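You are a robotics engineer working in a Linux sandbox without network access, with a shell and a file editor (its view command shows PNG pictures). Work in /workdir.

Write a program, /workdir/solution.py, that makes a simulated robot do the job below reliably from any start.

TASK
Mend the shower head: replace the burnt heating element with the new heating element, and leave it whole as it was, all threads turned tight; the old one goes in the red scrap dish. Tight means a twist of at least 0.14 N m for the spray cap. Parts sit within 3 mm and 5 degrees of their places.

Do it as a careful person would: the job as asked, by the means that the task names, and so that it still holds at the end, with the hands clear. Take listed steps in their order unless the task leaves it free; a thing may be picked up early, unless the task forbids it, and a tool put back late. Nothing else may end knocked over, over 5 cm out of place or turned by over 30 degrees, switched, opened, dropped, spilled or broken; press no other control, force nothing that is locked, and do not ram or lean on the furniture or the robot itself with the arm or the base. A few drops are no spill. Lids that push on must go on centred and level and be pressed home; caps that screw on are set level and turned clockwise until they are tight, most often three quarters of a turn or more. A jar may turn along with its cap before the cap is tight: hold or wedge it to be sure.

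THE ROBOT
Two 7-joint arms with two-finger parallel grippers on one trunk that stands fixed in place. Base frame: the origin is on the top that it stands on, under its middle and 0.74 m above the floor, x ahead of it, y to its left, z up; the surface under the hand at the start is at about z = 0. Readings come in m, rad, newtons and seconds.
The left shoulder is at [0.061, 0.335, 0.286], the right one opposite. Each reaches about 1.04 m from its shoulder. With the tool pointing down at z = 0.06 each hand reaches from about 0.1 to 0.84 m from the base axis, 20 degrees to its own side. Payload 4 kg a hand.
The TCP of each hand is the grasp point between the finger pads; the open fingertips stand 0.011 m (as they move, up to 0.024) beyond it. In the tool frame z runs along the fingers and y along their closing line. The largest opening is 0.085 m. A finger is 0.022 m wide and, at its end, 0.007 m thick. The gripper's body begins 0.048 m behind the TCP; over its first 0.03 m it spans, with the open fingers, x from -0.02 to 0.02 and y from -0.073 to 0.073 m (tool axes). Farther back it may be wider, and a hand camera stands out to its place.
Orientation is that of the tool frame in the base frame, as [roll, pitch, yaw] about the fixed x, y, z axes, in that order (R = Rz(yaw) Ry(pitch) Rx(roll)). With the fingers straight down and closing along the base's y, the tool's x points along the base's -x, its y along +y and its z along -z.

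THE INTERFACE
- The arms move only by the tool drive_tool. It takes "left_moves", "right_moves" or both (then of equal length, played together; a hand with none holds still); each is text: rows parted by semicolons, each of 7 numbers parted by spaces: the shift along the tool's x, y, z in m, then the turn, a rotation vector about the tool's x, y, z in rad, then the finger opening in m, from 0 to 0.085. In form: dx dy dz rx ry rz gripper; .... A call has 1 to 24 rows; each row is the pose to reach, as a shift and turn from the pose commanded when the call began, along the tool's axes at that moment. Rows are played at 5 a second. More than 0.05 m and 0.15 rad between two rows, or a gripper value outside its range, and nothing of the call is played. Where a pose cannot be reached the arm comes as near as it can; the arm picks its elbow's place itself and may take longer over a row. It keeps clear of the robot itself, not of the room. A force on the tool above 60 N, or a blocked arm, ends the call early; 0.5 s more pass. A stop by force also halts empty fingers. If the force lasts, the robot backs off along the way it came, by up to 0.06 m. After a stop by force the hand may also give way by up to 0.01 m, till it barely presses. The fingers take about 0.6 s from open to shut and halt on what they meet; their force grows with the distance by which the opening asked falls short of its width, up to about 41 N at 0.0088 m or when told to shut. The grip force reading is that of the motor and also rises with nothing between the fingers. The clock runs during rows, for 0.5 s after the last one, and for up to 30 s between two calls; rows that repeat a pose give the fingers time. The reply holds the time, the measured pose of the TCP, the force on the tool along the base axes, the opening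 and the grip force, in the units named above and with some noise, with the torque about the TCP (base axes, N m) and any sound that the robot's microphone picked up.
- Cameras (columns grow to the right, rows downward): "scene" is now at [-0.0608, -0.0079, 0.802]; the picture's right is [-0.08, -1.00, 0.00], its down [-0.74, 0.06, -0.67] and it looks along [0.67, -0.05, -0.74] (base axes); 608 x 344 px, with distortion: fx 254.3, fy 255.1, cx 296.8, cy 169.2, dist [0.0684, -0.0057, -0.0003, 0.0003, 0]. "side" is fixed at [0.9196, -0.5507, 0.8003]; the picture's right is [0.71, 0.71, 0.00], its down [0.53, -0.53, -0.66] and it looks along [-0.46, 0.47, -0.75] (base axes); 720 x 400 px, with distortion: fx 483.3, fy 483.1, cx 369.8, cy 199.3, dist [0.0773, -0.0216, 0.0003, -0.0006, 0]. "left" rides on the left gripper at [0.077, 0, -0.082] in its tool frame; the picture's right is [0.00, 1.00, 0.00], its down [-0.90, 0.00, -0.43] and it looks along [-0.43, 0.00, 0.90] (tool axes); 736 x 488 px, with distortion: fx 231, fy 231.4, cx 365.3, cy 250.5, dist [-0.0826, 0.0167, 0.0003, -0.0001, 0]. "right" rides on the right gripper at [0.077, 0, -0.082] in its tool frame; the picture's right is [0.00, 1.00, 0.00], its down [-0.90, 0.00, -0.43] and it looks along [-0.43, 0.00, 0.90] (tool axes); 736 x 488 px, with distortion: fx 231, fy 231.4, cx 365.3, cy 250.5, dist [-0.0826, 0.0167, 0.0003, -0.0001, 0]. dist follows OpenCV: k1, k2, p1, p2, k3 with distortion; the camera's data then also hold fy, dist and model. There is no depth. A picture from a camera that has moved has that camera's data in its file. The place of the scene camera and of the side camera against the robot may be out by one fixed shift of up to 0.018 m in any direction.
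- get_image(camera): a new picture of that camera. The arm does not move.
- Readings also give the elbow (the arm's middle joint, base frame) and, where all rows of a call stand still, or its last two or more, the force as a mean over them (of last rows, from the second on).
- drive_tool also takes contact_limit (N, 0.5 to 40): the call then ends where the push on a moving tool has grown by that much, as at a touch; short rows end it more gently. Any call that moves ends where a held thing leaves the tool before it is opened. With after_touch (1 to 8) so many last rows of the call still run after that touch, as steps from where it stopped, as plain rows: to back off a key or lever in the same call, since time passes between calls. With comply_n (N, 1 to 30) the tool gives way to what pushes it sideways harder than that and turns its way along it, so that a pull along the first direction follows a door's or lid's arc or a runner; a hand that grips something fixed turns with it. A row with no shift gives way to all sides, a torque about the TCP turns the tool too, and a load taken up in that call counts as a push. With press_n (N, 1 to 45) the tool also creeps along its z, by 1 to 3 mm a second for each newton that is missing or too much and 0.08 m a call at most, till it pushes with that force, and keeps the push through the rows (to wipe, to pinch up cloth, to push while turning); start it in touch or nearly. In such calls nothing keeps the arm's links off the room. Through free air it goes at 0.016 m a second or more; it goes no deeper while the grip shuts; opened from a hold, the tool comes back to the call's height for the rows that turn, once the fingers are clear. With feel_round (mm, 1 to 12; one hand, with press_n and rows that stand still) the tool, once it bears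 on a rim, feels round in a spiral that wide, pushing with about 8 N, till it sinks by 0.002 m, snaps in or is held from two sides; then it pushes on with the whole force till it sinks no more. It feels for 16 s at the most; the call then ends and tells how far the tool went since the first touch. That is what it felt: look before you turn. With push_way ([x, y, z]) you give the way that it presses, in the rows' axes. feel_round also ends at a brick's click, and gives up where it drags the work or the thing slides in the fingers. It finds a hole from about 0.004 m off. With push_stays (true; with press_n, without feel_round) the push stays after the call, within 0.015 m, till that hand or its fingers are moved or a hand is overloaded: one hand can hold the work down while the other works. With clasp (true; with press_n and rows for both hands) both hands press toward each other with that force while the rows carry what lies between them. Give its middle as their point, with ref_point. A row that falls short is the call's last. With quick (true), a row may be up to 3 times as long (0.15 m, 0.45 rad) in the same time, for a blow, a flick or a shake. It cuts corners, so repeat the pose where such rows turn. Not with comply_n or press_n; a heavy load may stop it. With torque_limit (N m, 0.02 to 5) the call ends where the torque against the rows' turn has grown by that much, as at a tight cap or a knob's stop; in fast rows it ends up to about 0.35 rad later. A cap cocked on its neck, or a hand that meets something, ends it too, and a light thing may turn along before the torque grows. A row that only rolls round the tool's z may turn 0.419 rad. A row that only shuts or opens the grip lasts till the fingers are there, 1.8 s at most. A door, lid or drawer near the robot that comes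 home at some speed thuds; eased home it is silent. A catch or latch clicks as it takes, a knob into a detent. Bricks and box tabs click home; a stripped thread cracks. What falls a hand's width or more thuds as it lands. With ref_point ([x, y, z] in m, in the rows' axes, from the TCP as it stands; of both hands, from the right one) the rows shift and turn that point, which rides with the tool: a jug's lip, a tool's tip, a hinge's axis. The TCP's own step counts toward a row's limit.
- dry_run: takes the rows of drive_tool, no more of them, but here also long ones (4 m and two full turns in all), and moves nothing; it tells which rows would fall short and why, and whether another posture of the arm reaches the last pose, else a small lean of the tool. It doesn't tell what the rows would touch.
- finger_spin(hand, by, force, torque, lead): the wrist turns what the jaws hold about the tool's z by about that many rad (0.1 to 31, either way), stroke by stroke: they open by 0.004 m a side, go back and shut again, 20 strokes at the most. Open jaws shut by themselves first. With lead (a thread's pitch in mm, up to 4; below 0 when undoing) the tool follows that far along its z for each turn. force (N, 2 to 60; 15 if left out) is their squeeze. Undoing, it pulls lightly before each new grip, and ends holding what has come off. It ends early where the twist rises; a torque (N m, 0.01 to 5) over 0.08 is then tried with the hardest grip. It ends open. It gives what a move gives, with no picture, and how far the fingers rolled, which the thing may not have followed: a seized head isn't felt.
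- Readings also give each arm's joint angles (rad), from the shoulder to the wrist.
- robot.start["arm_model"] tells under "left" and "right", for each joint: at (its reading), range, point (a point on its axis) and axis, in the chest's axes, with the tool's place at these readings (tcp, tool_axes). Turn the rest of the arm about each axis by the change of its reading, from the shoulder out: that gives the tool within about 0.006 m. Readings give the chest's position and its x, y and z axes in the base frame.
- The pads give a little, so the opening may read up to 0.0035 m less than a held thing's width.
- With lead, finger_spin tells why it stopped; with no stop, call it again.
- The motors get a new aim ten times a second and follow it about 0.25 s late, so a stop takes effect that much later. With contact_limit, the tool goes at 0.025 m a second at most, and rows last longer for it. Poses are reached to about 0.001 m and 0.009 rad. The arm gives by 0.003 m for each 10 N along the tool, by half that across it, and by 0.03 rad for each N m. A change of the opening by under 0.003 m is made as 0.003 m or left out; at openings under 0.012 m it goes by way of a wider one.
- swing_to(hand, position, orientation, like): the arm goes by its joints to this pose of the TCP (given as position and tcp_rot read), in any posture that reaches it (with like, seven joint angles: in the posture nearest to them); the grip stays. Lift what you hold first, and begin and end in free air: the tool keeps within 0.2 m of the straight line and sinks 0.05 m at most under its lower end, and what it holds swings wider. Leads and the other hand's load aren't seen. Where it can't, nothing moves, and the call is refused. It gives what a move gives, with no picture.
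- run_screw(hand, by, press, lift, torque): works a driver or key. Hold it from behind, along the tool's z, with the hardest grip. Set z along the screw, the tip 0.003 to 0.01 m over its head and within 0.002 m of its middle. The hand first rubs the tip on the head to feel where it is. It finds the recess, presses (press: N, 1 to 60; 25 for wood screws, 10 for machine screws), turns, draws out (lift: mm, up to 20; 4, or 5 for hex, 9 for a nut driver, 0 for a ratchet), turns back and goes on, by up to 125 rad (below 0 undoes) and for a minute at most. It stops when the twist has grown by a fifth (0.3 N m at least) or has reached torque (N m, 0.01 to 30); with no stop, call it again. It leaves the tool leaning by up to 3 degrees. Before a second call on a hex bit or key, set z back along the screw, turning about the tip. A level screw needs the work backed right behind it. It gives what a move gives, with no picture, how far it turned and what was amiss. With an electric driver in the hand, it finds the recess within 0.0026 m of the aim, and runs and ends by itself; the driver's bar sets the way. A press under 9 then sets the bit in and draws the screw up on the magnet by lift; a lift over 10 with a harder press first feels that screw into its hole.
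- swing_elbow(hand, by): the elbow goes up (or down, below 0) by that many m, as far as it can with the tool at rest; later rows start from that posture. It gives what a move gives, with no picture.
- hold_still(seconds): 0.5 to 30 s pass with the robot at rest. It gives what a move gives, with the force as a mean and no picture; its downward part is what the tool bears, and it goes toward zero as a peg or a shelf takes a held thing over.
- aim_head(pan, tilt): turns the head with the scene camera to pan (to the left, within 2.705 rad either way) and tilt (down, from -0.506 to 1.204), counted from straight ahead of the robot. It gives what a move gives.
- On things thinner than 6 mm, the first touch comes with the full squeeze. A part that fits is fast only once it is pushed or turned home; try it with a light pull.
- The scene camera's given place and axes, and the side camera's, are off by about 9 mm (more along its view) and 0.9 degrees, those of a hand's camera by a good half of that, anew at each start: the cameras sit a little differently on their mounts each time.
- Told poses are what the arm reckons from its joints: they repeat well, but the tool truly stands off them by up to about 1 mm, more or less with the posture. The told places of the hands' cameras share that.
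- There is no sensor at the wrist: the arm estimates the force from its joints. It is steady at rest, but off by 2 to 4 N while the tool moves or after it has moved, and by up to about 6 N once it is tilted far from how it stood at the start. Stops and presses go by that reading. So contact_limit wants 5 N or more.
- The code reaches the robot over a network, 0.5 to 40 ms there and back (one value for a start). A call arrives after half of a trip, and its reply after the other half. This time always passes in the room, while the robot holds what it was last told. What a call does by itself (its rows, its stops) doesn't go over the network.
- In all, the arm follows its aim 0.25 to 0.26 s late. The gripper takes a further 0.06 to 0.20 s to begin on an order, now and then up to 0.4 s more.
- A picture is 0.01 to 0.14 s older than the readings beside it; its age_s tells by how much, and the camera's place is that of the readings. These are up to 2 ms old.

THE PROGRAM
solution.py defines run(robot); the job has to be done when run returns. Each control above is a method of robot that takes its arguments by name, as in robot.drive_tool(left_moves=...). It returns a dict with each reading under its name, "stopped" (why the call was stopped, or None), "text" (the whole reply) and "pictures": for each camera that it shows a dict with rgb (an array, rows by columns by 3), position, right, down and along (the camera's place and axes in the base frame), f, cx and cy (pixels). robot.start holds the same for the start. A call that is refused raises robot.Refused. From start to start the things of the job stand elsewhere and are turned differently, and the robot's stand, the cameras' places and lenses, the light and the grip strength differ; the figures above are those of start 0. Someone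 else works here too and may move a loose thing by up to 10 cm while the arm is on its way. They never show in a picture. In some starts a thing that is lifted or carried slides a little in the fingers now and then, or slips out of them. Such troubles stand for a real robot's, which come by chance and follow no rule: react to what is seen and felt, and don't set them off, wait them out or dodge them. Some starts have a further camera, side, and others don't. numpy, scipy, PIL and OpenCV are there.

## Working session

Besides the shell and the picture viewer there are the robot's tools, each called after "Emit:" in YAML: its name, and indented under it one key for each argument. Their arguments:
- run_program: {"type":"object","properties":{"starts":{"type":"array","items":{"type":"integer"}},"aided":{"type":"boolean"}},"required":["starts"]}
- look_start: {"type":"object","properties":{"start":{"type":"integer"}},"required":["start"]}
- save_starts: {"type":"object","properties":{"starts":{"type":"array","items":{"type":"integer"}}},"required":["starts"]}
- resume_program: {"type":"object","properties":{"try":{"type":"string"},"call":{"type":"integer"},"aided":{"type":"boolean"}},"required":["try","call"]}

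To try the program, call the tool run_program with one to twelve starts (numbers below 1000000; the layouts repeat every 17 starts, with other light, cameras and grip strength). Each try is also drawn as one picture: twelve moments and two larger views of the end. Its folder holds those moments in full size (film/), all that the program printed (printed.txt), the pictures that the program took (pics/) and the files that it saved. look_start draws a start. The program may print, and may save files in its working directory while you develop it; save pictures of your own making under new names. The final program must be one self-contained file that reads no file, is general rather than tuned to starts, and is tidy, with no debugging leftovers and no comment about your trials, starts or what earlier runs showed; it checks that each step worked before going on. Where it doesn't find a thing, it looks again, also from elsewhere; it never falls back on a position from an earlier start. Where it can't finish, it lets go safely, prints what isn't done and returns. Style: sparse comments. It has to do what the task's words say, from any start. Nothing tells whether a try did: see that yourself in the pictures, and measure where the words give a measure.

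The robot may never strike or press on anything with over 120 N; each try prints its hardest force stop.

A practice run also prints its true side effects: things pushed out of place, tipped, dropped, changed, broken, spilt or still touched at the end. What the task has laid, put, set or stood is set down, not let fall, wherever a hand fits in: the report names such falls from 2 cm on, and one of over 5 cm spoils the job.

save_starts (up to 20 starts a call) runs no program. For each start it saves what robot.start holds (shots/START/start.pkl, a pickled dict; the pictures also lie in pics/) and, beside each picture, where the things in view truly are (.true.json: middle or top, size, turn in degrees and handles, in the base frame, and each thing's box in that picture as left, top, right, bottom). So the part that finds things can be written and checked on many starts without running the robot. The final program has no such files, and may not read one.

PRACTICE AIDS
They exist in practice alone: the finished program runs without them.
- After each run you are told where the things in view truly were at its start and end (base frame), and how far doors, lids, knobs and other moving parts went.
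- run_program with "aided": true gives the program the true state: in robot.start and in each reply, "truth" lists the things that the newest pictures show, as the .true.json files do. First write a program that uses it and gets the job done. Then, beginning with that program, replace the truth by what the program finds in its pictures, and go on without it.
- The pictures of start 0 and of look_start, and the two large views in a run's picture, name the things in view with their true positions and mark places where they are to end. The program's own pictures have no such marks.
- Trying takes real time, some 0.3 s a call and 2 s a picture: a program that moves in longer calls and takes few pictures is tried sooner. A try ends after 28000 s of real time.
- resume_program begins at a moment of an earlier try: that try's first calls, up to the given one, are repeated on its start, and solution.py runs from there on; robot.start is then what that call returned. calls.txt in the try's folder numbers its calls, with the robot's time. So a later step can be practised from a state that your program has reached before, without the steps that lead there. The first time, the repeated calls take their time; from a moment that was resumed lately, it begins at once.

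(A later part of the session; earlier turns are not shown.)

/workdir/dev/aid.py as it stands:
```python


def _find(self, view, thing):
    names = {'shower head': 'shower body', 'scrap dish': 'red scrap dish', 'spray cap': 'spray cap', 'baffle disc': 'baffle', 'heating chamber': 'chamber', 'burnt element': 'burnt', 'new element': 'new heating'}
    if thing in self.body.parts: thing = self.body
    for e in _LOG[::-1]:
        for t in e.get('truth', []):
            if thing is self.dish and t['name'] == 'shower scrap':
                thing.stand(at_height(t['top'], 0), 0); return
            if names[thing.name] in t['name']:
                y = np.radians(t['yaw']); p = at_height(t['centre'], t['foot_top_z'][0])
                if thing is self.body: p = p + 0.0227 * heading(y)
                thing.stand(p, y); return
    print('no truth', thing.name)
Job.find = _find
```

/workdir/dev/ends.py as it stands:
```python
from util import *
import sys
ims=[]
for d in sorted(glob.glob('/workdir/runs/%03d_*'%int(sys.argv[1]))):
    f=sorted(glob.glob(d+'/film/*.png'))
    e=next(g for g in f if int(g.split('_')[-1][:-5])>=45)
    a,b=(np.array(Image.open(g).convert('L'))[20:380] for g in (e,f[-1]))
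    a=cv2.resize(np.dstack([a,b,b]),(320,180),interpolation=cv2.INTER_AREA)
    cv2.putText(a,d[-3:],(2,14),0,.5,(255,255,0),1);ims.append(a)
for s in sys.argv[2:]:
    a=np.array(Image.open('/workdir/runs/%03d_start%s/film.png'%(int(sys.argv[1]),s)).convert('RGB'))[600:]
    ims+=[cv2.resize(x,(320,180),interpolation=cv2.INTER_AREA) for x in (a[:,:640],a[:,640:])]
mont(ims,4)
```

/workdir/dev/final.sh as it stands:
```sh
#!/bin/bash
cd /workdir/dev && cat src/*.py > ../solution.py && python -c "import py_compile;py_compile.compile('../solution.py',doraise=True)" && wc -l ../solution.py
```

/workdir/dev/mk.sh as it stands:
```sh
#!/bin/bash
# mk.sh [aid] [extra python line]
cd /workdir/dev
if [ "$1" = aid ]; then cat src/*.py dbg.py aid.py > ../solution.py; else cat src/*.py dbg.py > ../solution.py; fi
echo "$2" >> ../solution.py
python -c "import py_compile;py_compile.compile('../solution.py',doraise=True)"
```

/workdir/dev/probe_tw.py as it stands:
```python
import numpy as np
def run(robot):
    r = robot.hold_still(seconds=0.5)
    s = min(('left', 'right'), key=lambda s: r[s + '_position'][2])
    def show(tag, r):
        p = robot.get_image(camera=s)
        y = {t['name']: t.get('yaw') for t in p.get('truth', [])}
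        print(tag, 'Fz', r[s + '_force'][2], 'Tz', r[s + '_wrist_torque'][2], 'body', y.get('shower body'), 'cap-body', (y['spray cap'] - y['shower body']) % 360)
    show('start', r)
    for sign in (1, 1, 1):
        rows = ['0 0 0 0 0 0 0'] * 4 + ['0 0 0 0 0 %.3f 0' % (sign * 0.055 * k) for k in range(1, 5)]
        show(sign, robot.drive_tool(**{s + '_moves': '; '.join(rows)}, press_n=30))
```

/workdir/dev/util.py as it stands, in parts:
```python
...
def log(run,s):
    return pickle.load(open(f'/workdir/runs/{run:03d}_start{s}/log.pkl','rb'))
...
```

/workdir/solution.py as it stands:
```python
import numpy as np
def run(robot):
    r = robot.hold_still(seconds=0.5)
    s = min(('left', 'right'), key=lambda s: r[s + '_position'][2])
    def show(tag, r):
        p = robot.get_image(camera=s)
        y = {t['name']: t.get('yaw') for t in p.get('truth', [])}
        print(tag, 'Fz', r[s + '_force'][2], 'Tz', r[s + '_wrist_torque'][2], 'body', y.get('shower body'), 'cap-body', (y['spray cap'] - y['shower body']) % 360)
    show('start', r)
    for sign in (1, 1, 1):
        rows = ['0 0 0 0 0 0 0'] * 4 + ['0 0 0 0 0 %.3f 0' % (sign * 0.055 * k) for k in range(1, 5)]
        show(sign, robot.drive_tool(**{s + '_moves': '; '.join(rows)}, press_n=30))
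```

Emit:
resume_program:
  try: "100_start333"
  call: 424
  aided: true

```text
start 333: the program ran to its end; ended at 693 s after 8 calls; force stops 0; side effects: shower face is still touched; picture: runs/101_start333/film.png
truly, at the start (base frame, m): shower body middle [0.318, -0.266, 0.033], turned -31.0 degrees; new heating element middle [0.558, -0.183, 0.026], turned -34.0 degrees; spray cap middle [0.338, -0.278, 0.084], turned -31.0 degrees; shower scrap top [0.124, -0.164, 0.004], turned 18.0 degrees; shower leaflet middle [0.356, 0.159, 0.133], turned 16.0 degrees; small green tray middle [0.558, -0.183, 0.006], turned -34.0 degrees
truly, at the end (base frame, m): shower body middle [0.327, -0.253, 0.032], turned -72.0 degrees; new heating element middle [0.334, -0.275, 0.058], turned -73.0 degrees; spray cap middle [0.334, -0.275, 0.084], turned 147.0 degrees; burnt heating element middle [0.125, -0.162, 0.026], turned 68.0 degrees; shower scrap top [0.124, -0.164, 0.004], turned 18.0 degrees; red scrap dish middle [0.124, -0.164, 0.013], turned 18.0 degrees; small green tray middle [0.558, -0.183, 0.006], turned -34.0 degrees; guava middle [0.511, 0.736, 0.395], turned -90.0 degrees; shower leaflet middle [0.356, 0.159, 0.133], turned 16.0 degrees
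truly, parts that move: kitchen light switch slides from 0 (shut) to 4 (open) mm: -0 at the start, -0 to -0 on the way, -0 at the end
start Fz 29.0 Tz 0.12 body -34.0 cap-body 219.0
1 Fz 30.0 Tz 0.23 body -46.0 cap-body 219.0
1 Fz 31.3 Tz 0.28 body -59.0 cap-body 219.0
1 Fz 30.6 Tz 0.16 body -72.0 cap-body 219.0
```

Emit:
resume_program:
  try: "100_start338"
  call: 468
  aided: true

```text
start 338: the program ran to its end; ended at 748 s after 8 calls; force stops 0; side effects: shower face is still touched; picture: runs/102_start338/film.png
truly, at the start (base frame, m): shower body middle [0.25, 0.281, 0.033], turned 103.0 degrees; new heating element middle [0.328, 0.535, 0.026], turned 69.0 degrees; spray cap middle [0.245, 0.303, 0.084], turned 103.0 degrees; shower scrap top [0.212, 0.086, 0.004], turned 83.0 degrees; red scrap dish middle [0.212, 0.086, 0.013], turned 83.0 degrees; small green tray middle [0.328, 0.535, 0.006], turned 69.0 degrees; yellow t-shirt middle [0.138, 0.75, 0.022], its own corners (two of the hem, then the upper outer ends) [[0.189, 0.773, 0.003], [0.134, 0.744, 0.002], [0.106, 0.812, 0.001], [0.182, 0.635, 0.002]], the middle of its top edge [0.093, 0.715, 0.002], 22% lying open
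truly, at the end (base frame, m): shower body middle [0.301, -0.063, 0.032], turned 53.0 degrees; new heating element middle [0.314, -0.045, 0.058], turned 53.0 degrees; spray cap middle [0.314, -0.045, 0.084], turned -80.0 degrees; burnt heating element middle [0.214, 0.084, 0.026], turned 135.0 degrees; shower scrap top [0.212, 0.086, 0.004], turned 83.0 degrees; red scrap dish middle [0.212, 0.086, 0.013], turned 83.0 degrees
start Fz 31.7 Tz 0.3 body 91.0 cap-body 227.0
1 Fz 29.7 Tz 0.22 body 78.0 cap-body 227.0
1 Fz 28.6 Tz 0.33 body 66.0 cap-body 226.0
1 Fz 29.4 Tz 0.3 body 53.0 cap-body 227.0
```

```bash
cd /workdir/dev; cat tq.py; for s in 317 318 319 320 321 322 323 324 325 326; do python tq.py 099 $s tighten | tail -1 | cut -c1-200; done
```

```text
import sys
from util import *
from scipy.spatial.transform import Rotation
r,s=int(sys.argv[1]),int(sys.argv[2]); key=sys.argv[3]
S,L=log(r,s); N=pickle.load(open(f'/workdir/runs/{r:03d}_start{s}/notes.pkl','rb'))
for k,e in enumerate(L,1):
    if key in e['who'] and ('twist' in e['who'] or 'watch_body' in e['who']):
        A=e['args'];side=A.get('hand') or A.get('camera') or ('left' if 'left_moves' in A else 'right')
        R=Rotation.from_euler('xyz',e[side+'_tcp_rot']).as_matrix()
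        if 'twist' in e['who']: print(k,'twist',A[side+'_moves'].split(';')[-1].split()[5],'press',A.get('press_n'),'z %.1f'%(1000*e[side+'_position'][2]),'yaw %.0f'%np.degrees(np.arctan2(R[1,0],R[0,0])),e[side+'_force'],e[side+'_wrist_torque'],e['stopped'] or '')
        else:
            for n in N:
                if n[0]==k and n[2]=='shower head': print('     body',n[3][:2],'yaw %.0f'%np.degrees(n[4]),'proud %.1f'%(1000*n[6]))
     body [ 0.4115 -0.0386] yaw -35 proud 0.5
     body [ 0.5557 -0.2901] yaw 31 proud 0.3
     body [0.483  0.0615] yaw -8 proud 0.4
     body [0.4754 0.0571] yaw 67 proud 0.1
     body [ 0.3221 -0.0418] yaw 74 proud 0.5
     body [ 0.4444 -0.1923] yaw 37 proud -0.2
     body [ 0.5587 -0.2683] yaw 37 proud 0.3
     body [0.2429 0.1184] yaw 61 proud -0.0
     body [ 0.5005 -0.0852] yaw 53 proud 0.0
     body [0.4093 0.032 ] yaw 20 proud -0.2
```

```bash
cd /workdir/dev && cat > m31.py <<'E'
from util import *
for d in sorted(glob.glob('/workdir/runs/09[89]_*')+glob.glob('/workdir/runs/087_*')):
    r,s=int(d.split('/')[-1][:3]),int(d.split('start')[1]); S,L=log(r,s); T=[];U=[]
    for e in L:
        if 'twist' in e['who']:
            A=e['args'];side='left' if 'left_moves' in A else 'right'
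            (T if 'tighten' in e['who'] else U).append((A['press_n'],e[side+'_wrist_torque'][2]))
    print(s,s%17,side[0],'tighten',[t for p,t in T],' unscrew',[(p,t) for p,t in U[:2]],[t for p,t in U[-2:]])
E
python m31.py
```

```text
290 1 r tighten [0.1, -0.03, 0.03, 0.27, 0.35, 0.55]  unscrew [(30, -0.04), (10, -0.22)] [-0.22, -0.18]
291 2 r tighten [0.0, 0.0, 0.03, 0.09, 0.28, 0.31]  unscrew [(30, -0.06), (10, -0.23)] [-0.23, -0.14]
292 3 r tighten [0.2, 0.1, -0.11, 0.06, 0.08, 0.29, 0.54]  unscrew [(30, 0.08), (10, -0.03)] [-0.03, -0.14]
305 16 r tighten [0.02, 0.03, 0.28, 0.23, 0.3, 0.41]  unscrew [(30, 0.04), (10, -0.1)] [-0.1, -0.03]
306 0 r tighten [0.0, 0.05, -0.04, -0.09, 0.18, 0.4]  unscrew [(30, -0.17), (10, -0.08)] [-0.08, -0.28]
307 1 r tighten [0.08, -0.03, -0.03, 0.03, 0.08, 0.17, 0.28]  unscrew [(30, -0.03), (10, -0.15)] [-0.15, -0.1]
308 2 l tighten [0.33, 0.25, 0.16, 0.18, 0.59, 0.53, 0.65]  unscrew [(30, 0.11), (10, 0.07)] [0.07, 0.22]
309 3 r tighten []  unscrew [(30, -0.25), (10, -0.3)] [-0.3, -0.14]
310 4 r tighten [0.26, 0.31, 0.13, 0.34, 0.39, 0.56, 0.68]  unscrew [(30, 0.06), (10, 0.12)] [0.12, 0.02]
311 5 l tighten [0.16, -0.06, -0.04, 0.13, 0.3, 0.34, 0.39]  unscrew [(30, -0.09), (10, -0.08)] [-0.08, -0.19]
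312 6 r tighten [0.15, 0.1, 0.01, 0.1, 0.21, 0.55, 0.49]  unscrew [(30, -0.07), (10, -0.13)] [-0.13, -0.26]
313 7 r tighten [-0.03, 0.04, 0.14, 0.19, 0.2, 0.26]  unscrew [(30, -0.14), (10, 0.07)] [0.07, -0.07]
314 8 r tighten [-0.04, 0.25, 0.18, 0.21, 0.48]  unscrew [(30, -0.17), (10, -0.07)] [-0.07, -0.11]
315 9 r tighten [-0.08, -0.38, -0.02, 0.15, 0.39, 0.27]  unscrew [(30, -0.2), (10, -0.14)] [-0.14, -0.28]
316 10 r tighten [0.0, 0.08, 0.12, 0.25, 0.24, 0.37]  unscrew [(30, -0.09), (10, 0.08)] [0.08, -0.11]
297 8 r tighten [0.04, 0.04, 0.07, 0.23, 0.09, 0.32]  unscrew [(30, -0.15), (10, -0.06)] [-0.06, 0.04]
309 3 r tighten [-0.14, -0.1, -0.07, -0.04, 0.04, 0.4, 0.24]  unscrew [(30, -0.22), (10, -0.21)] [-0.21, -0.23]
317 11 r tighten [0.12, 0.22, 0.07, 0.22, 0.2, 0.34, 0.52]  unscrew [(30, -0.03), (10, -0.04)] [-0.04, -0.04]
318 12 r tighten [0.18, 0.02, 0.15, 0.2, 0.47]  unscrew [(30, -0.11), (10, -0.1)] [-0.1, -0.2]
319 13 l tighten [0.09, 0.09, 0.01, 0.14, 0.27, 0.44, 0.43]  unscrew [(30, 0.01), (10, -0.01)] [-0.01, -0.03]
320 14 l tighten [-0.01, -0.18, -0.18, -0.07, -0.01, 0.07, 0.32]  unscrew [(30, -0.07), (10, -0.24)] [-0.24, -0.22]
321 15 r tighten [-0.01, 0.09, 0.2, 0.19, 0.25, 0.4]  unscrew [(30, 0.01), (10, 0.04)] [0.04, -0.04]
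322 16 r tighten [-0.13, -0.08, 0.04, 0.14, 0.37, 0.4]  unscrew [(30, -0.22), (10, -0.11)] [-0.11, -0.2]
323 0 r tighten [0.21, 0.15, 0.35, 0.42, 0.71]  unscrew [(30, 0.03), (10, -0.04)] [-0.04, -0.08]
324 1 r tighten [-0.03, -0.01, 0.15, 0.03, 0.23, 0.27, 0.5]  unscrew [(30, -0.12), (10, 0.05)] [0.05, -0.13]
325 2 r tighten [0.09, 0.0, 0.05, 0.23, 0.39, 0.49]  unscrew [(30, -0.16), (10, -0.08)] [-0.08, -0.1]
326 3 r tighten [-0.12, 0.0, -0.14, -0.14, 0.12, 0.26, 0.13]  unscrew [(30, -0.13), (10, -0.13)] [-0.13, -0.24]
```

```bash
cd /workdir/dev && sed -i 's/for sign in (1, 1, 1):/for sign in (-1,) * 7 + (1,) * 10:/' probe_tw.py && cp probe_tw.py ../solution.py
```

```text
(no output)
```

Emit:
resume_program:
  try: "100_start333"
  call: 424
  aided: true

```text
start 333: the program ran to its end; ended at 722 s after 36 calls; force stops 0; side effects: shower face is still touched; picture: runs/103_start333/film.png
truly, at the start (base frame, m): shower body middle [0.318, -0.266, 0.033], turned -31.0 degrees; new heating element middle [0.558, -0.183, 0.026], turned -34.0 degrees; spray cap middle [0.338, -0.278, 0.084], turned -31.0 degrees; shower scrap top [0.124, -0.164, 0.004], turned 18.0 degrees; shower leaflet middle [0.356, 0.159, 0.133], turned 16.0 degrees; small green tray middle [0.558, -0.183, 0.006], turned -34.0 degrees
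truly, at the end (base frame, m): shower body middle [0.328, -0.254, 0.032], turned -72.0 degrees; spray cap middle [0.335, -0.276, 0.084], turned 147.0 degrees; burnt heating element middle [0.125, -0.162, 0.026], turned 68.0 degrees; shower scrap top [0.124, -0.164, 0.004], turned 18.0 degrees; red scrap dish middle [0.124, -0.164, 0.013], turned 18.0 degrees; small green tray middle [0.558, -0.183, 0.006], turned -34.0 degrees; guava middle [0.511, 0.736, 0.395], turned -90.0 degrees; shower leaflet middle [0.356, 0.159, 0.133], turned 16.0 degrees
start Fz 29.0 Tz 0.12 body -34.0 cap-body 219.0
-1 Fz 29.5 Tz -0.42 body -34.0 cap-body 230.0
-1 Fz 32.8 Tz -0.22 body -34.0 cap-body 243.0
-1 Fz 30.8 Tz -0.34 body -34.0 cap-body 256.0
-1 Fz 29.0 Tz -0.29 body -34.0 cap-body 269.0
-1 Fz 29.4 Tz -0.19 body -34.0 cap-body 281.0
-1 Fz 30.3 Tz -0.19 body -34.0 cap-body 294.0
-1 Fz 29.4 Tz -0.19 body -34.0 cap-body 306.0
1 Fz 28.4 Tz -0.23 body -34.0 cap-body 294.0
1 Fz 28.1 Tz -0.12 body -34.0 cap-body 282.0
1 Fz 29.8 Tz -0.23 body -34.0 cap-body 269.0
1 Fz 30.7 Tz -0.15 body -34.0 cap-body 256.0
1 Fz 28.9 Tz -0.19 body -34.0 cap-body 244.0
1 Fz 27.5 Tz -0.02 body -34.0 cap-body 231.0
1 Fz 31.9 Tz 0.13 body -34.0 cap-body 219.0
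1 Fz 30.9 Tz 0.52 body -46.0 cap-body 219.0
1 Fz 32.7 Tz 0.22 body -59.0 cap-body 219.0
1 Fz 27.9 Tz 0.33 body -72.0 cap-body 219.0
```

```bash
cd /workdir/dev && ./final.sh && cmp ../solution.py solution_100.py
```

```text
1976 ../solution.py
```

Emit:
run_program:
  starts: [339,340,341,342,343,344,345,346,347,348,349,350]

```text
start 339: the program ran to its end; ended at 582 s after 375 calls; force stops 0; side effects: none; picture: runs/104_start339/film.png
truly, at the start (base frame, m): shower body middle [0.426, -0.212, 0.033], turned 49.0 degrees; new heating element middle [0.662, -0.285, 0.026], turned -3.0 degrees; spray cap middle [0.441, -0.195, 0.084], turned 49.0 degrees; shower scrap top [0.22, -0.218, 0.004], turned -1.0 degrees; shower leaflet middle [0.468, 0.157, 0.133], turned 4.0 degrees; small green tray middle [0.662, -0.285, 0.006], turned -3.0 degrees
truly, at the end (base frame, m): shower body middle [0.427, -0.21, 0.033], turned 53.0 degrees; new heating element middle [0.441, -0.192, 0.058], turned 53.0 degrees; spray cap middle [0.441, -0.192, 0.084], turned 53.0 degrees; burnt heating element middle [0.22, -0.219, 0.026], turned 67.0 degrees; shower scrap top [0.22, -0.218, 0.004], turned -1.0 degrees
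truly, parts that move: kitchen light switch slides from 0 (shut) to 4 (open) mm: -0 at the start, -0 to -0 on the way, -0 at the end; syrup box flap turns from 0 (shut) to 150 (open) degrees: 4 at the start, 4 to 4 on the way, 4 at the end
The new element is in, the shower head is shut tight and the burnt element is in the dish.

start 340: the program ran to its end; ended at 683 s after 451 calls; force stops 0; side effects: none; picture: runs/104_start340/film.png
truly, at the start (base frame, m): shower body middle [0.615, -0.154, 0.033], turned 38.0 degrees; new heating element middle [0.841, -0.154, 0.026], turned 24.0 degrees; spray cap middle [0.633, -0.14, 0.084], turned 38.0 degrees; shower scrap top [0.431, -0.183, 0.004], turned 6.0 degrees; shower leaflet middle [0.665, 0.152, 0.133], turned -10.0 degrees; red scrap dish middle [0.431, -0.183, 0.013], turned 6.0 degrees
truly, at the end (base frame, m): shower body middle [0.616, -0.154, 0.033], turned 38.0 degrees; new heating element middle [0.633, -0.14, 0.058], turned 38.0 degrees; spray cap middle [0.633, -0.14, 0.084], turned 35.0 degrees; burnt heating element middle [0.43, -0.184, 0.026], turned 45.0 degrees; shower scrap top [0.431, -0.183, 0.004], turned 6.0 degrees
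truly, parts that move: kitchen light switch slides from 0 (shut) to 4 (open) mm: -0 at the start, -0 to -0 on the way, -0 at the end
The new element is in, the shower head is shut tight and the burnt element is in the dish.

start 341: the program ran to its end; ended at 607 s after 390 calls; force stops 0; side effects: none; picture: runs/104_start341/film.png
truly, at the start (base frame, m): shower body middle [0.237, 0.089, 0.033], turned 75.0 degrees; new heating element middle [0.234, 0.324, 0.026], turned 68.0 degrees; spray cap middle [0.243, 0.111, 0.084], turned 75.0 degrees; shower scrap top [0.169, -0.114, 0.004], turned 90.0 degrees; small green tray middle [0.234, 0.324, 0.006], turned 68.0 degrees; red scrap dish middle [0.169, -0.114, 0.013], turned 90.0 degrees
truly, at the end (base frame, m): shower body middle [0.233, 0.092, 0.033], turned 67.0 degrees; new heating element middle [0.242, 0.113, 0.058], turned 67.0 degrees; spray cap middle [0.242, 0.113, 0.084], turned 69.0 degrees; burnt heating element middle [0.17, -0.113, 0.026], turned 68.0 degrees; shower scrap top [0.169, -0.114, 0.004], turned 90.0 degrees
The new element is in, the shower head is shut tight and the burnt element is in the dish.

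start 342: the program ran to its end; ended at 635 s after 425 calls; force stops 0; side effects: none; picture: runs/104_start342/film.png
truly, at the start (base frame, m): shower body middle [0.577, -0.024, 0.033], turned 31.0 degrees; new heating element middle [0.673, 0.204, 0.026], turned 10.0 degrees; spray cap middle [0.596, -0.012, 0.084], turned 31.0 degrees; shower scrap top [0.363, -0.089, 0.004], turned 55.0 degrees; shower leaflet middle [0.308, 0.275, 0.133], turned 32.0 degrees; small green tray middle [0.673, 0.204, 0.006], turned 10.0 degrees; red scrap dish middle [0.363, -0.089, 0.013], turned 55.0 degrees
truly, at the end (base frame, m): shower body middle [0.577, -0.024, 0.033], turned 31.0 degrees; new heating element middle [0.597, -0.012, 0.058], turned 31.0 degrees; spray cap middle [0.597, -0.012, 0.084], turned 37.0 degrees; burnt heating element middle [0.365, -0.089, 0.026], turned 0.0 degrees; shower scrap top [0.363, -0.089, 0.004], turned 55.0 degrees
truly, parts that move: syrup box flap turns from 0 (shut) to 150 (open) degrees: 4 at the start, 4 to 4 on the way, 4 at the end
The new element is in, the shower head is shut tight and the burnt element is in the dish.

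start 343: the program ran to its end; ended at 772 s after 455 calls; force stops 0; side effects: none; picture: runs/104_start343/film.png
truly, at the start (base frame, m): shower body middle [0.534, -0.041, 0.033], turned 24.0 degrees; new heating element middle [0.663, 0.177, 0.026], turned 49.0 degrees; spray cap middle [0.555, -0.032, 0.084], turned 24.0 degrees; shower scrap top [0.375, -0.134, 0.004], turned 45.0 degrees; shower leaflet middle [0.319, 0.283, 0.133], turned 39.0 degrees; red scrap dish middle [0.375, -0.134, 0.013], turned 45.0 degrees; small green tray middle [0.663, 0.177, 0.006], turned 49.0 degrees
truly, at the end (base frame, m): shower body middle [0.534, -0.041, 0.033], turned 24.0 degrees; new heating element middle [0.555, -0.031, 0.058], turned 24.0 degrees; spray cap middle [0.555, -0.031, 0.084], turned 23.0 degrees; burnt heating element middle [0.372, -0.134, 0.026], turned 0.0 degrees; shower scrap top [0.375, -0.134, 0.004], turned 45.0 degrees
truly, parts that move: syrup box flap turns from 0 (shut) to 150 (open) degrees: 4 at the start, 4 to 4 on the way, 4 at the end
The new element is in, the shower head is shut tight and the burnt element is in the dish.

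start 344: the program ran to its end; ended at 792 s after 502 calls; force stops 0; side effects: none; picture: runs/104_start344/film.png
truly, at the start (base frame, m): shower body middle [0.611, -0.252, 0.033], turned -39.0 degrees; new heating element middle [0.872, -0.235, 0.026], turned 29.0 degrees; spray cap middle [0.629, -0.266, 0.084], turned -39.0 degrees; shower scrap top [0.428, -0.21, 0.004], turned 8.0 degrees; red scrap dish middle [0.428, -0.21, 0.013], turned 8.0 degrees; shower leaflet middle [0.672, 0.142, 0.133], turned -8.0 degrees
truly, at the end (base frame, m): shower body middle [0.612, -0.252, 0.033], turned -38.0 degrees; new heating element middle [0.63, -0.267, 0.058], turned -38.0 degrees; spray cap middle [0.63, -0.267, 0.084], turned -29.0 degrees; burnt heating element middle [0.426, -0.212, 0.026], turned 45.0 degrees; shower scrap top [0.427, -0.21, 0.004], turned 8.0 degrees
truly, parts that move: kitchen light switch slides from 0 (shut) to 4 (open) mm: -0 at the start, -0 to -0 on the way, -0 at the end
Trouble: the spray cap slipped out.
The new element is in, the shower head is shut tight and the burnt element is in the dish.

start 345: the program ran to its end; ended at 803 s after 538 calls; force stops 0; side effects: none; picture: runs/104_start345/film.png
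truly, at the start (base frame, m): shower body middle [0.539, -0.006, 0.033], turned 37.0 degrees; new heating element middle [0.694, 0.209, 0.026], turned 47.0 degrees; spray cap middle [0.557, 0.008, 0.084], turned 37.0 degrees; shower scrap top [0.354, -0.084, 0.004], turned 54.0 degrees; shower leaflet middle [0.328, 0.284, 0.133], turned 46.0 degrees; red scrap dish middle [0.354, -0.084, 0.013], turned 54.0 degrees; small green tray middle [0.694, 0.209, 0.006], turned 47.0 degrees
truly, at the end (base frame, m): shower body middle [0.539, -0.006, 0.033], turned 37.0 degrees; new heating element middle [0.557, 0.007, 0.058], turned 37.0 degrees; spray cap middle [0.557, 0.007, 0.084], turned 36.0 degrees; burnt heating element middle [0.355, -0.082, 0.026], turned 68.0 degrees; shower scrap top [0.354, -0.084, 0.004], turned 54.0 degrees
truly, parts that move: syrup box flap turns from 0 (shut) to 150 (open) degrees: 4 at the start, 4 to 4 on the way, 4 at the end
The new element is in, the shower head is shut tight and the burnt element is in the dish.

start 346: the program ran to its end; ended at 731 s after 468 calls; force stops 0; side effects: none; picture: runs/104_start346/film.png
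truly, at the start (base frame, m): shower body middle [0.639, -0.153, 0.033], turned -9.0 degrees; new heating element middle [0.88, -0.184, 0.026], turned 11.0 degrees; spray cap middle [0.661, -0.156, 0.084], turned -9.0 degrees; shower scrap top [0.446, -0.186, 0.004], turned -6.0 degrees; red scrap dish middle [0.446, -0.186, 0.013], turned -6.0 degrees; shower leaflet middle [0.682, 0.169, 0.133], turned 8.0 degrees
truly, at the end (base frame, m): shower body middle [0.64, -0.152, 0.033], turned -9.0 degrees; new heating element middle [0.662, -0.155, 0.058], turned -9.0 degrees; spray cap middle [0.662, -0.155, 0.084], turned -5.0 degrees; burnt heating element middle [0.447, -0.188, 0.026], turned 45.0 degrees; shower scrap top [0.446, -0.186, 0.004], turned -6.0 degrees
truly, parts that move: kitchen light switch slides from 0 (shut) to 4 (open) mm: -0 at the start, -0 to -0 on the way, -0 at the end
The new element is in, the shower head is shut tight and the burnt element is in the dish.

start 347: the program ran to its end; ended at 649 s after 406 calls; force stops 0; side effects: none; picture: runs/104_start347/film.png
truly, at the start (base frame, m): shower body middle [0.325, 0.27, 0.033], turned 123.0 degrees; new heating element middle [0.203, 0.498, 0.026], turned 64.0 degrees; spray cap middle [0.312, 0.289, 0.084], turned 123.0 degrees; shower scrap top [0.207, 0.074, 0.004], turned 93.0 degrees; red scrap dish middle [0.207, 0.074, 0.013], turned 93.0 degrees; small green tray middle [0.203, 0.498, 0.006], turned 64.0 degrees
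truly, at the end (base frame, m): shower body middle [0.326, 0.275, 0.033], turned 120.0 degrees; new heating element middle [0.315, 0.295, 0.058], turned 120.0 degrees; spray cap middle [0.315, 0.295, 0.084], turned 119.0 degrees; burnt heating element middle [0.208, 0.076, 0.026], turned 45.0 degrees; shower scrap top [0.207, 0.074, 0.004], turned 93.0 degrees
Trouble: the left hand has no room to get there.
The new element is in, the shower head is shut tight and the burnt element is in the dish.

start 348: the program ran to its end; ended at 674 s after 441 calls; force stops 0; side effects: none; picture: runs/104_start348/film.png
truly, at the start (base frame, m): shower body middle [0.616, -0.266, 0.033], turned -40.0 degrees; new heating element middle [0.829, -0.216, 0.026], turned 9.0 degrees; spray cap middle [0.634, -0.281, 0.084], turned -40.0 degrees; shower scrap top [0.426, -0.194, 0.004], turned 4.0 degrees; shower leaflet middle [0.654, 0.193, 0.133], turned 18.0 degrees; red scrap dish middle [0.426, -0.194, 0.013], turned 4.0 degrees
truly, at the end (base frame, m): shower body middle [0.616, -0.266, 0.033], turned -41.0 degrees; new heating element middle [0.634, -0.281, 0.058], turned -40.0 degrees; spray cap middle [0.634, -0.281, 0.084], turned -39.0 degrees; burnt heating element middle [0.429, -0.195, 0.026], turned 22.0 degrees; shower scrap top [0.426, -0.194, 0.004], turned 4.0 degrees
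truly, parts that move: kitchen light switch slides from 0 (shut) to 4 (open) mm: -0 at the start, -0 to -0 on the way, -0 at the end
The new element is in, the shower head is shut tight and the burnt element is in the dish.

start 349: the program ran to its end; ended at 654 s after 429 calls; force stops 0; side effects: none; picture: runs/104_start349/film.png
truly, at the start (base frame, m): shower body middle [0.663, -0.21, 0.033], turned 1.0 degrees; new heating element middle [0.879, -0.189, 0.026], turned -7.0 degrees; spray cap middle [0.685, -0.21, 0.084], turned 1.0 degrees; shower scrap top [0.427, -0.2, 0.004], turned 3.0 degrees; shower leaflet middle [0.661, 0.126, 0.133], turned -10.0 degrees; red scrap dish middle [0.427, -0.2, 0.013], turned 3.0 degrees
truly, at the end (base frame, m): shower body middle [0.663, -0.21, 0.033], turned 0.0 degrees; new heating element middle [0.686, -0.21, 0.058], turned 0.0 degrees; spray cap middle [0.686, -0.21, 0.084], turned 1.0 degrees; burnt heating element middle [0.425, -0.201, 0.026], turned 68.0 degrees; shower scrap top [0.427, -0.2, 0.004], turned 3.0 degrees
truly, parts that move: kitchen light switch slides from 0 (shut) to 4 (open) mm: -0 at the start, -0 to -0 on the way, -0 at the end
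The new element is in, the shower head is shut tight and the burnt element is in the dish.

start 350: the program ran to its end; ended at 598 s after 384 calls; force stops 0; side effects: none; picture: runs/104_start350/film.png
truly, at the start (base frame, m): shower body middle [0.318, -0.266, 0.033], turned -31.0 degrees; new heating element middle [0.558, -0.183, 0.026], turned -34.0 degrees; spray cap middle [0.338, -0.278, 0.084], turned -31.0 degrees; shower scrap top [0.124, -0.164, 0.004], turned 18.0 degrees; small green tray middle [0.558, -0.183, 0.006], turned -34.0 degrees; shower leaflet middle [0.356, 0.159, 0.133], turned 16.0 degrees; yellow t-shirt middle [0.8, -0.088, 0.022], its own corners (two of the hem, then the upper outer ends) [[0.823, -0.139, 0.003], [0.794, -0.084, 0.002], [0.862, -0.056, 0.001], [0.685, -0.132, 0.002]], the middle of its top edge [0.765, -0.043, 0.002], 22% lying open
truly, at the end (base frame, m): shower body middle [0.319, -0.266, 0.033], turned -30.0 degrees; new heating element middle [0.339, -0.278, 0.058], turned -30.0 degrees; spray cap middle [0.339, -0.278, 0.084], turned -30.0 degrees; burnt heating element middle [0.125, -0.166, 0.026], turned 67.0 degrees; shower scrap top [0.124, -0.164, 0.004], turned 18.0 degrees; guava middle [0.511, 0.736, 0.395], turned -90.0 degrees
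truly, parts that move: kitchen light switch slides from 0 (shut) to 4 (open) mm: -0 at the start, -0 to -0 on the way, -0 at the end
The new element is in, the shower head is shut tight and the burnt element is in the dish.
```

```bash
cd /workdir/dev; python ends.py 104; cat dbg.py | sed -n 1,140p
```

```text
# ---- development harness ----
import pickle as _pk, time as _tm, traceback as _tb, gzip as _gz
np.set_printoptions(precision=4, suppress=True, linewidth=200)
_LOG = []
_NOTES = []
_call = Rig.call
_T = [_tm.process_time()]
_BASE = [0]
def _who():
    return [f.name for f in _tb.extract_stack()[:-2] if 'solution' in f.filename and f.name not in ('run', 'attempt', 'drive', '<module>', '<lambda>') and f.name[0] != '_']
def _note(*a):
    _NOTES.append((len(_LOG), *a))
def _logged(self, control, **a):
    cpu = _tm.process_time() - _T[0]
    try:
        r = _call(self, control, **a)
    except Refusal as e:
        print('REFUSED', control, str(e)[:100]); raise
    _T[0] = _tm.process_time()
    who = _who()
    e = dict(self.reading); e.update(control=control, args=a, who=who, cpu=cpu, pictures=r.get('pictures'), mounts=[x.mount.copy() for x in self.arms])
    e.pop('arm_model', None)
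    _LOG.append(e)
    for l in r['text'].split('\n'):
        if l and control != 'get_image' and not l.startswith(('left_', 'right_', 'chest', 'head pan', 'time_s')) and not any(w in l for w in _QUIET):
            print('   >', len(_LOG), '/'.join(who[-3:]), l[:140])
    return r
_QUIET = ['joints allow', 'changed by as much', 'heard: pop', 'heard: snap', 'tool went since', 'sank and bears', 'stops so far']
Rig.call = _logged
class _P(_pk.Pickler):
    def persistent_id(s, o):
        if isinstance(o, type) and globals().get(o.__name__) is o and o.__module__ == Job.__module__: return o.__name__
        if o is s.job.rig.robot: return 'robot'
        if o is s.job.space.grid or o is s.job.space.field: return 'big'
        if isinstance(o, dict) and ('rgb' in o): return 'big'
class _U(_pk.Unpickler):
    def persistent_load(s, n): return s.robot if n == 'robot' else None if n == 'big' else globals()[n]
def _load(robot, t, k):
    u = _U(_gz.open('/workdir/runs/%s/cp%d.pkl' % (t, k))); u.robot = robot; job = u.load()
    job.space.grid = Space().grid; job.space.refresh()
    return job
_attempt = Job.attempt
_STEPS = []
_SAVE = True
_DONE = [0]
def _checkpoint(self, step):
    if _SAVE:
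        with _gz.open('cp%d.pkl' % _DONE[0], 'wb', 1) as f:
            p = _P(f); p.job = self; p.dump(self)
    _STEPS.append((_DONE[0], len(_LOG) + _BASE[0]))
    if _DONE[0] == _STOP: raise SystemExit
    _DONE[0] += 1
    return _attempt(self, step)
Job.attempt = _checkpoint
def _tinit(self, *a):
    Exception.__init__(self, *a)
    if type(self) is Trouble: print('  T@%d' % len(_LOG), '/'.join(_who()[-5:]))
Trouble.__init__ = _tinit
def _spy(cls, name, what):
    f = getattr(cls, name)
    def _g(self, *a, **k):
        r = f(self, *a, **k); _note(name, getattr(self, 'name', ''), *what(self, r)); return r
    setattr(cls, name, _g)
for _c in (Thing, Cap, Body): _spy(_c, 'sight', lambda s, r: (r[0].position, azimuth(r[0].rotation[:, 0]), r[1], getattr(s, 'proud', 0)))
_spy(Part, 'refine', lambda s, r: (r[1],))
_spy(Part, 'track', lambda s, r: (s.grasp.position, s.grasp.rotation[0, 2], ''))
_RESUME = _STOP = _STAGE = None
_run = run
def run(robot):
    try:
        if _RESUME:
            job = _load(robot, *_RESUME); job.rig.reading.update(robot.start); _DONE[0] = _RESUME[1]
            _BASE[0] = dict(eval(open('/workdir/runs/%s/steps.txt' % _RESUME[0]).read()))[_RESUME[1]]
            if _STAGE: _STAGE(job)
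            for name, step in job.steps()[_RESUME[1]:]:
                if job.attempt(step): print('GAVE UP', name); job.let_go(); break
        else: _run(robot)
    except SystemExit: pass
    except Exception as e:
        print('FAIL', repr(e), '/'.join('%s:%d' % (f.name, f.lineno) for f in _tb.extract_tb(e.__traceback__)[4:]))
    finally:
        _pk.dump((dict(robot.start), _LOG), open('log.pkl', 'wb')); _pk.dump(_NOTES, open('notes.pkl', 'wb'))
        open('steps.txt', 'w').write(str(_STEPS))
        print('cpu %.0f' % sum(e['cpu'] for e in _LOG))

for _c in (Part, Cap): _spy(_c, 'locate', lambda s, r: (r[0].position, r[0].rotation, r[1], print('  locate', len(_LOG), s.name, r[0].position, r[0].rotation[:, 2], round(float(r[1]), 2))))

def _lost(name):
    def _f(job):
        part, arm = getattr(job, name), job.main
        if part in job.body.parts: job.body.parts.remove(part); job.space.things.append(part)
        part.askew = True; part.stand(at_height(arm.position, 0), part.yaw); arm.last = part; arm.opening = 0
        _attempt(job, job.recover)
    return _f

def _lay(*names, tilt=PI / 2):
    def _f(job):
        for name in names:
            part, arm = getattr(job, name), job.main
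            job.take(arm, part, [0.8, -0.8])
            job.set_down(arm, [(place + part.radius * UP, part.yaw + a, cost, lean) for (place, cost), a, lean in
                               product(job.free_places(part, (0.3, 0.6), 0.04), around(6), (tilt, -tilt))])
            print('laid', len(_LOG), part.position, part.rotation[:, 2])
            part.askew = True; part.stand(at_height(part.position + [0.04, 0.03, 0], 0), part.yaw)
            _attempt(job, job.recover)
            print('recovered', len(_LOG), part.position, part.askew)
    return _f
Thing.askew=Part.bumped=False;Arm.last=None;Arm.narrowest=0;Cap.inside=Cap().inside

def _old(job):

    arm, part = job.main, job.disc
    for place in (job.dish.position + job.dish.rotation @ [-0.06, 0, 0.025], job.body.position + job.body.rotation @ [0, 0.03, 0.065]):
        job.take(arm, part)
        job.set_down(arm, [(place, a, 0) for a in around(12)]) if False else None
        pose = arm.choose([part.tool_pose(place, a) for a in around(12)], touch=job.contacts(part))
        arm.go(pose.raised(0.04)); job.lower(arm, pose)
        part.askew = True
        _attempt(job, job.recover); print('recovered', len(_LOG), part.position, part.askew)
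def _body(job):
    job.body.askew = True; job.main.last = job.body; job.body.stand(job.body.position + [0.03, 0.02, 0], job.body.yaw + 0.5)
    _attempt(job, job.recover); print('recovered', len(_LOG), job.body.position, job.body.yaw, job.body.askew)

def _steep(job):
    arm, cap, body = job.main, job.cap, job.body
    job.take(arm, cap, [0.98])
    poses = []
    for a, lean in product(around(16), (0.98, -0.98)):
        axis = cap.tool_pose(np.zeros(3), a, 0, lean).rotation @ cap.grasp.rotation[:, 2]
        if abs(wrap(azimuth(axis) - body.yaw, PI)) > 0.9:
            p = cap.tool_pose(body.position + 0.052 * heading(azimuth(axis)) + 0.05 * UP, a, 0, lean)
            p.cost = 5 * (1 + p.rotation[2, 2]); poses.append(p)
    pose = arm.choose(poses, [(0,), (0.06,)], touch=job.contacts(cap))
    arm.go(pose.raised(0.06)); job.lower(arm, pose)
    print('leant', len(_LOG), cap.position, cap.askew)
    _attempt(job, job.recover)
    print('recovered', len(_LOG), cap.position, cap.askew)
```

View /workdir/v/a.png

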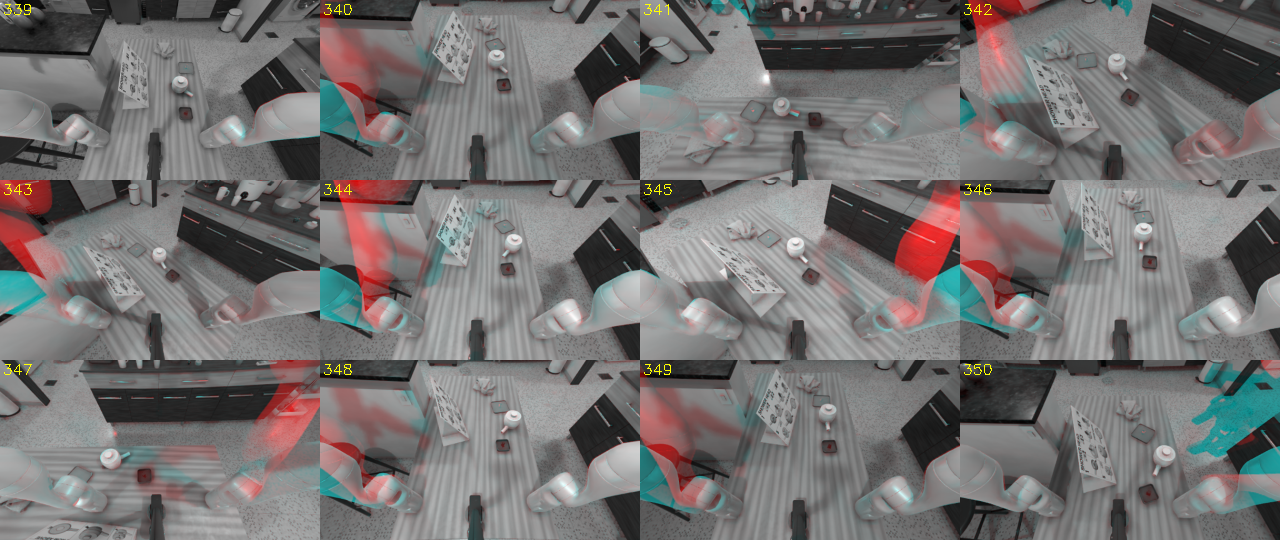

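```bash
cd /workdir/dev && ./mk.sh x ""
```

```text
(no output)
```

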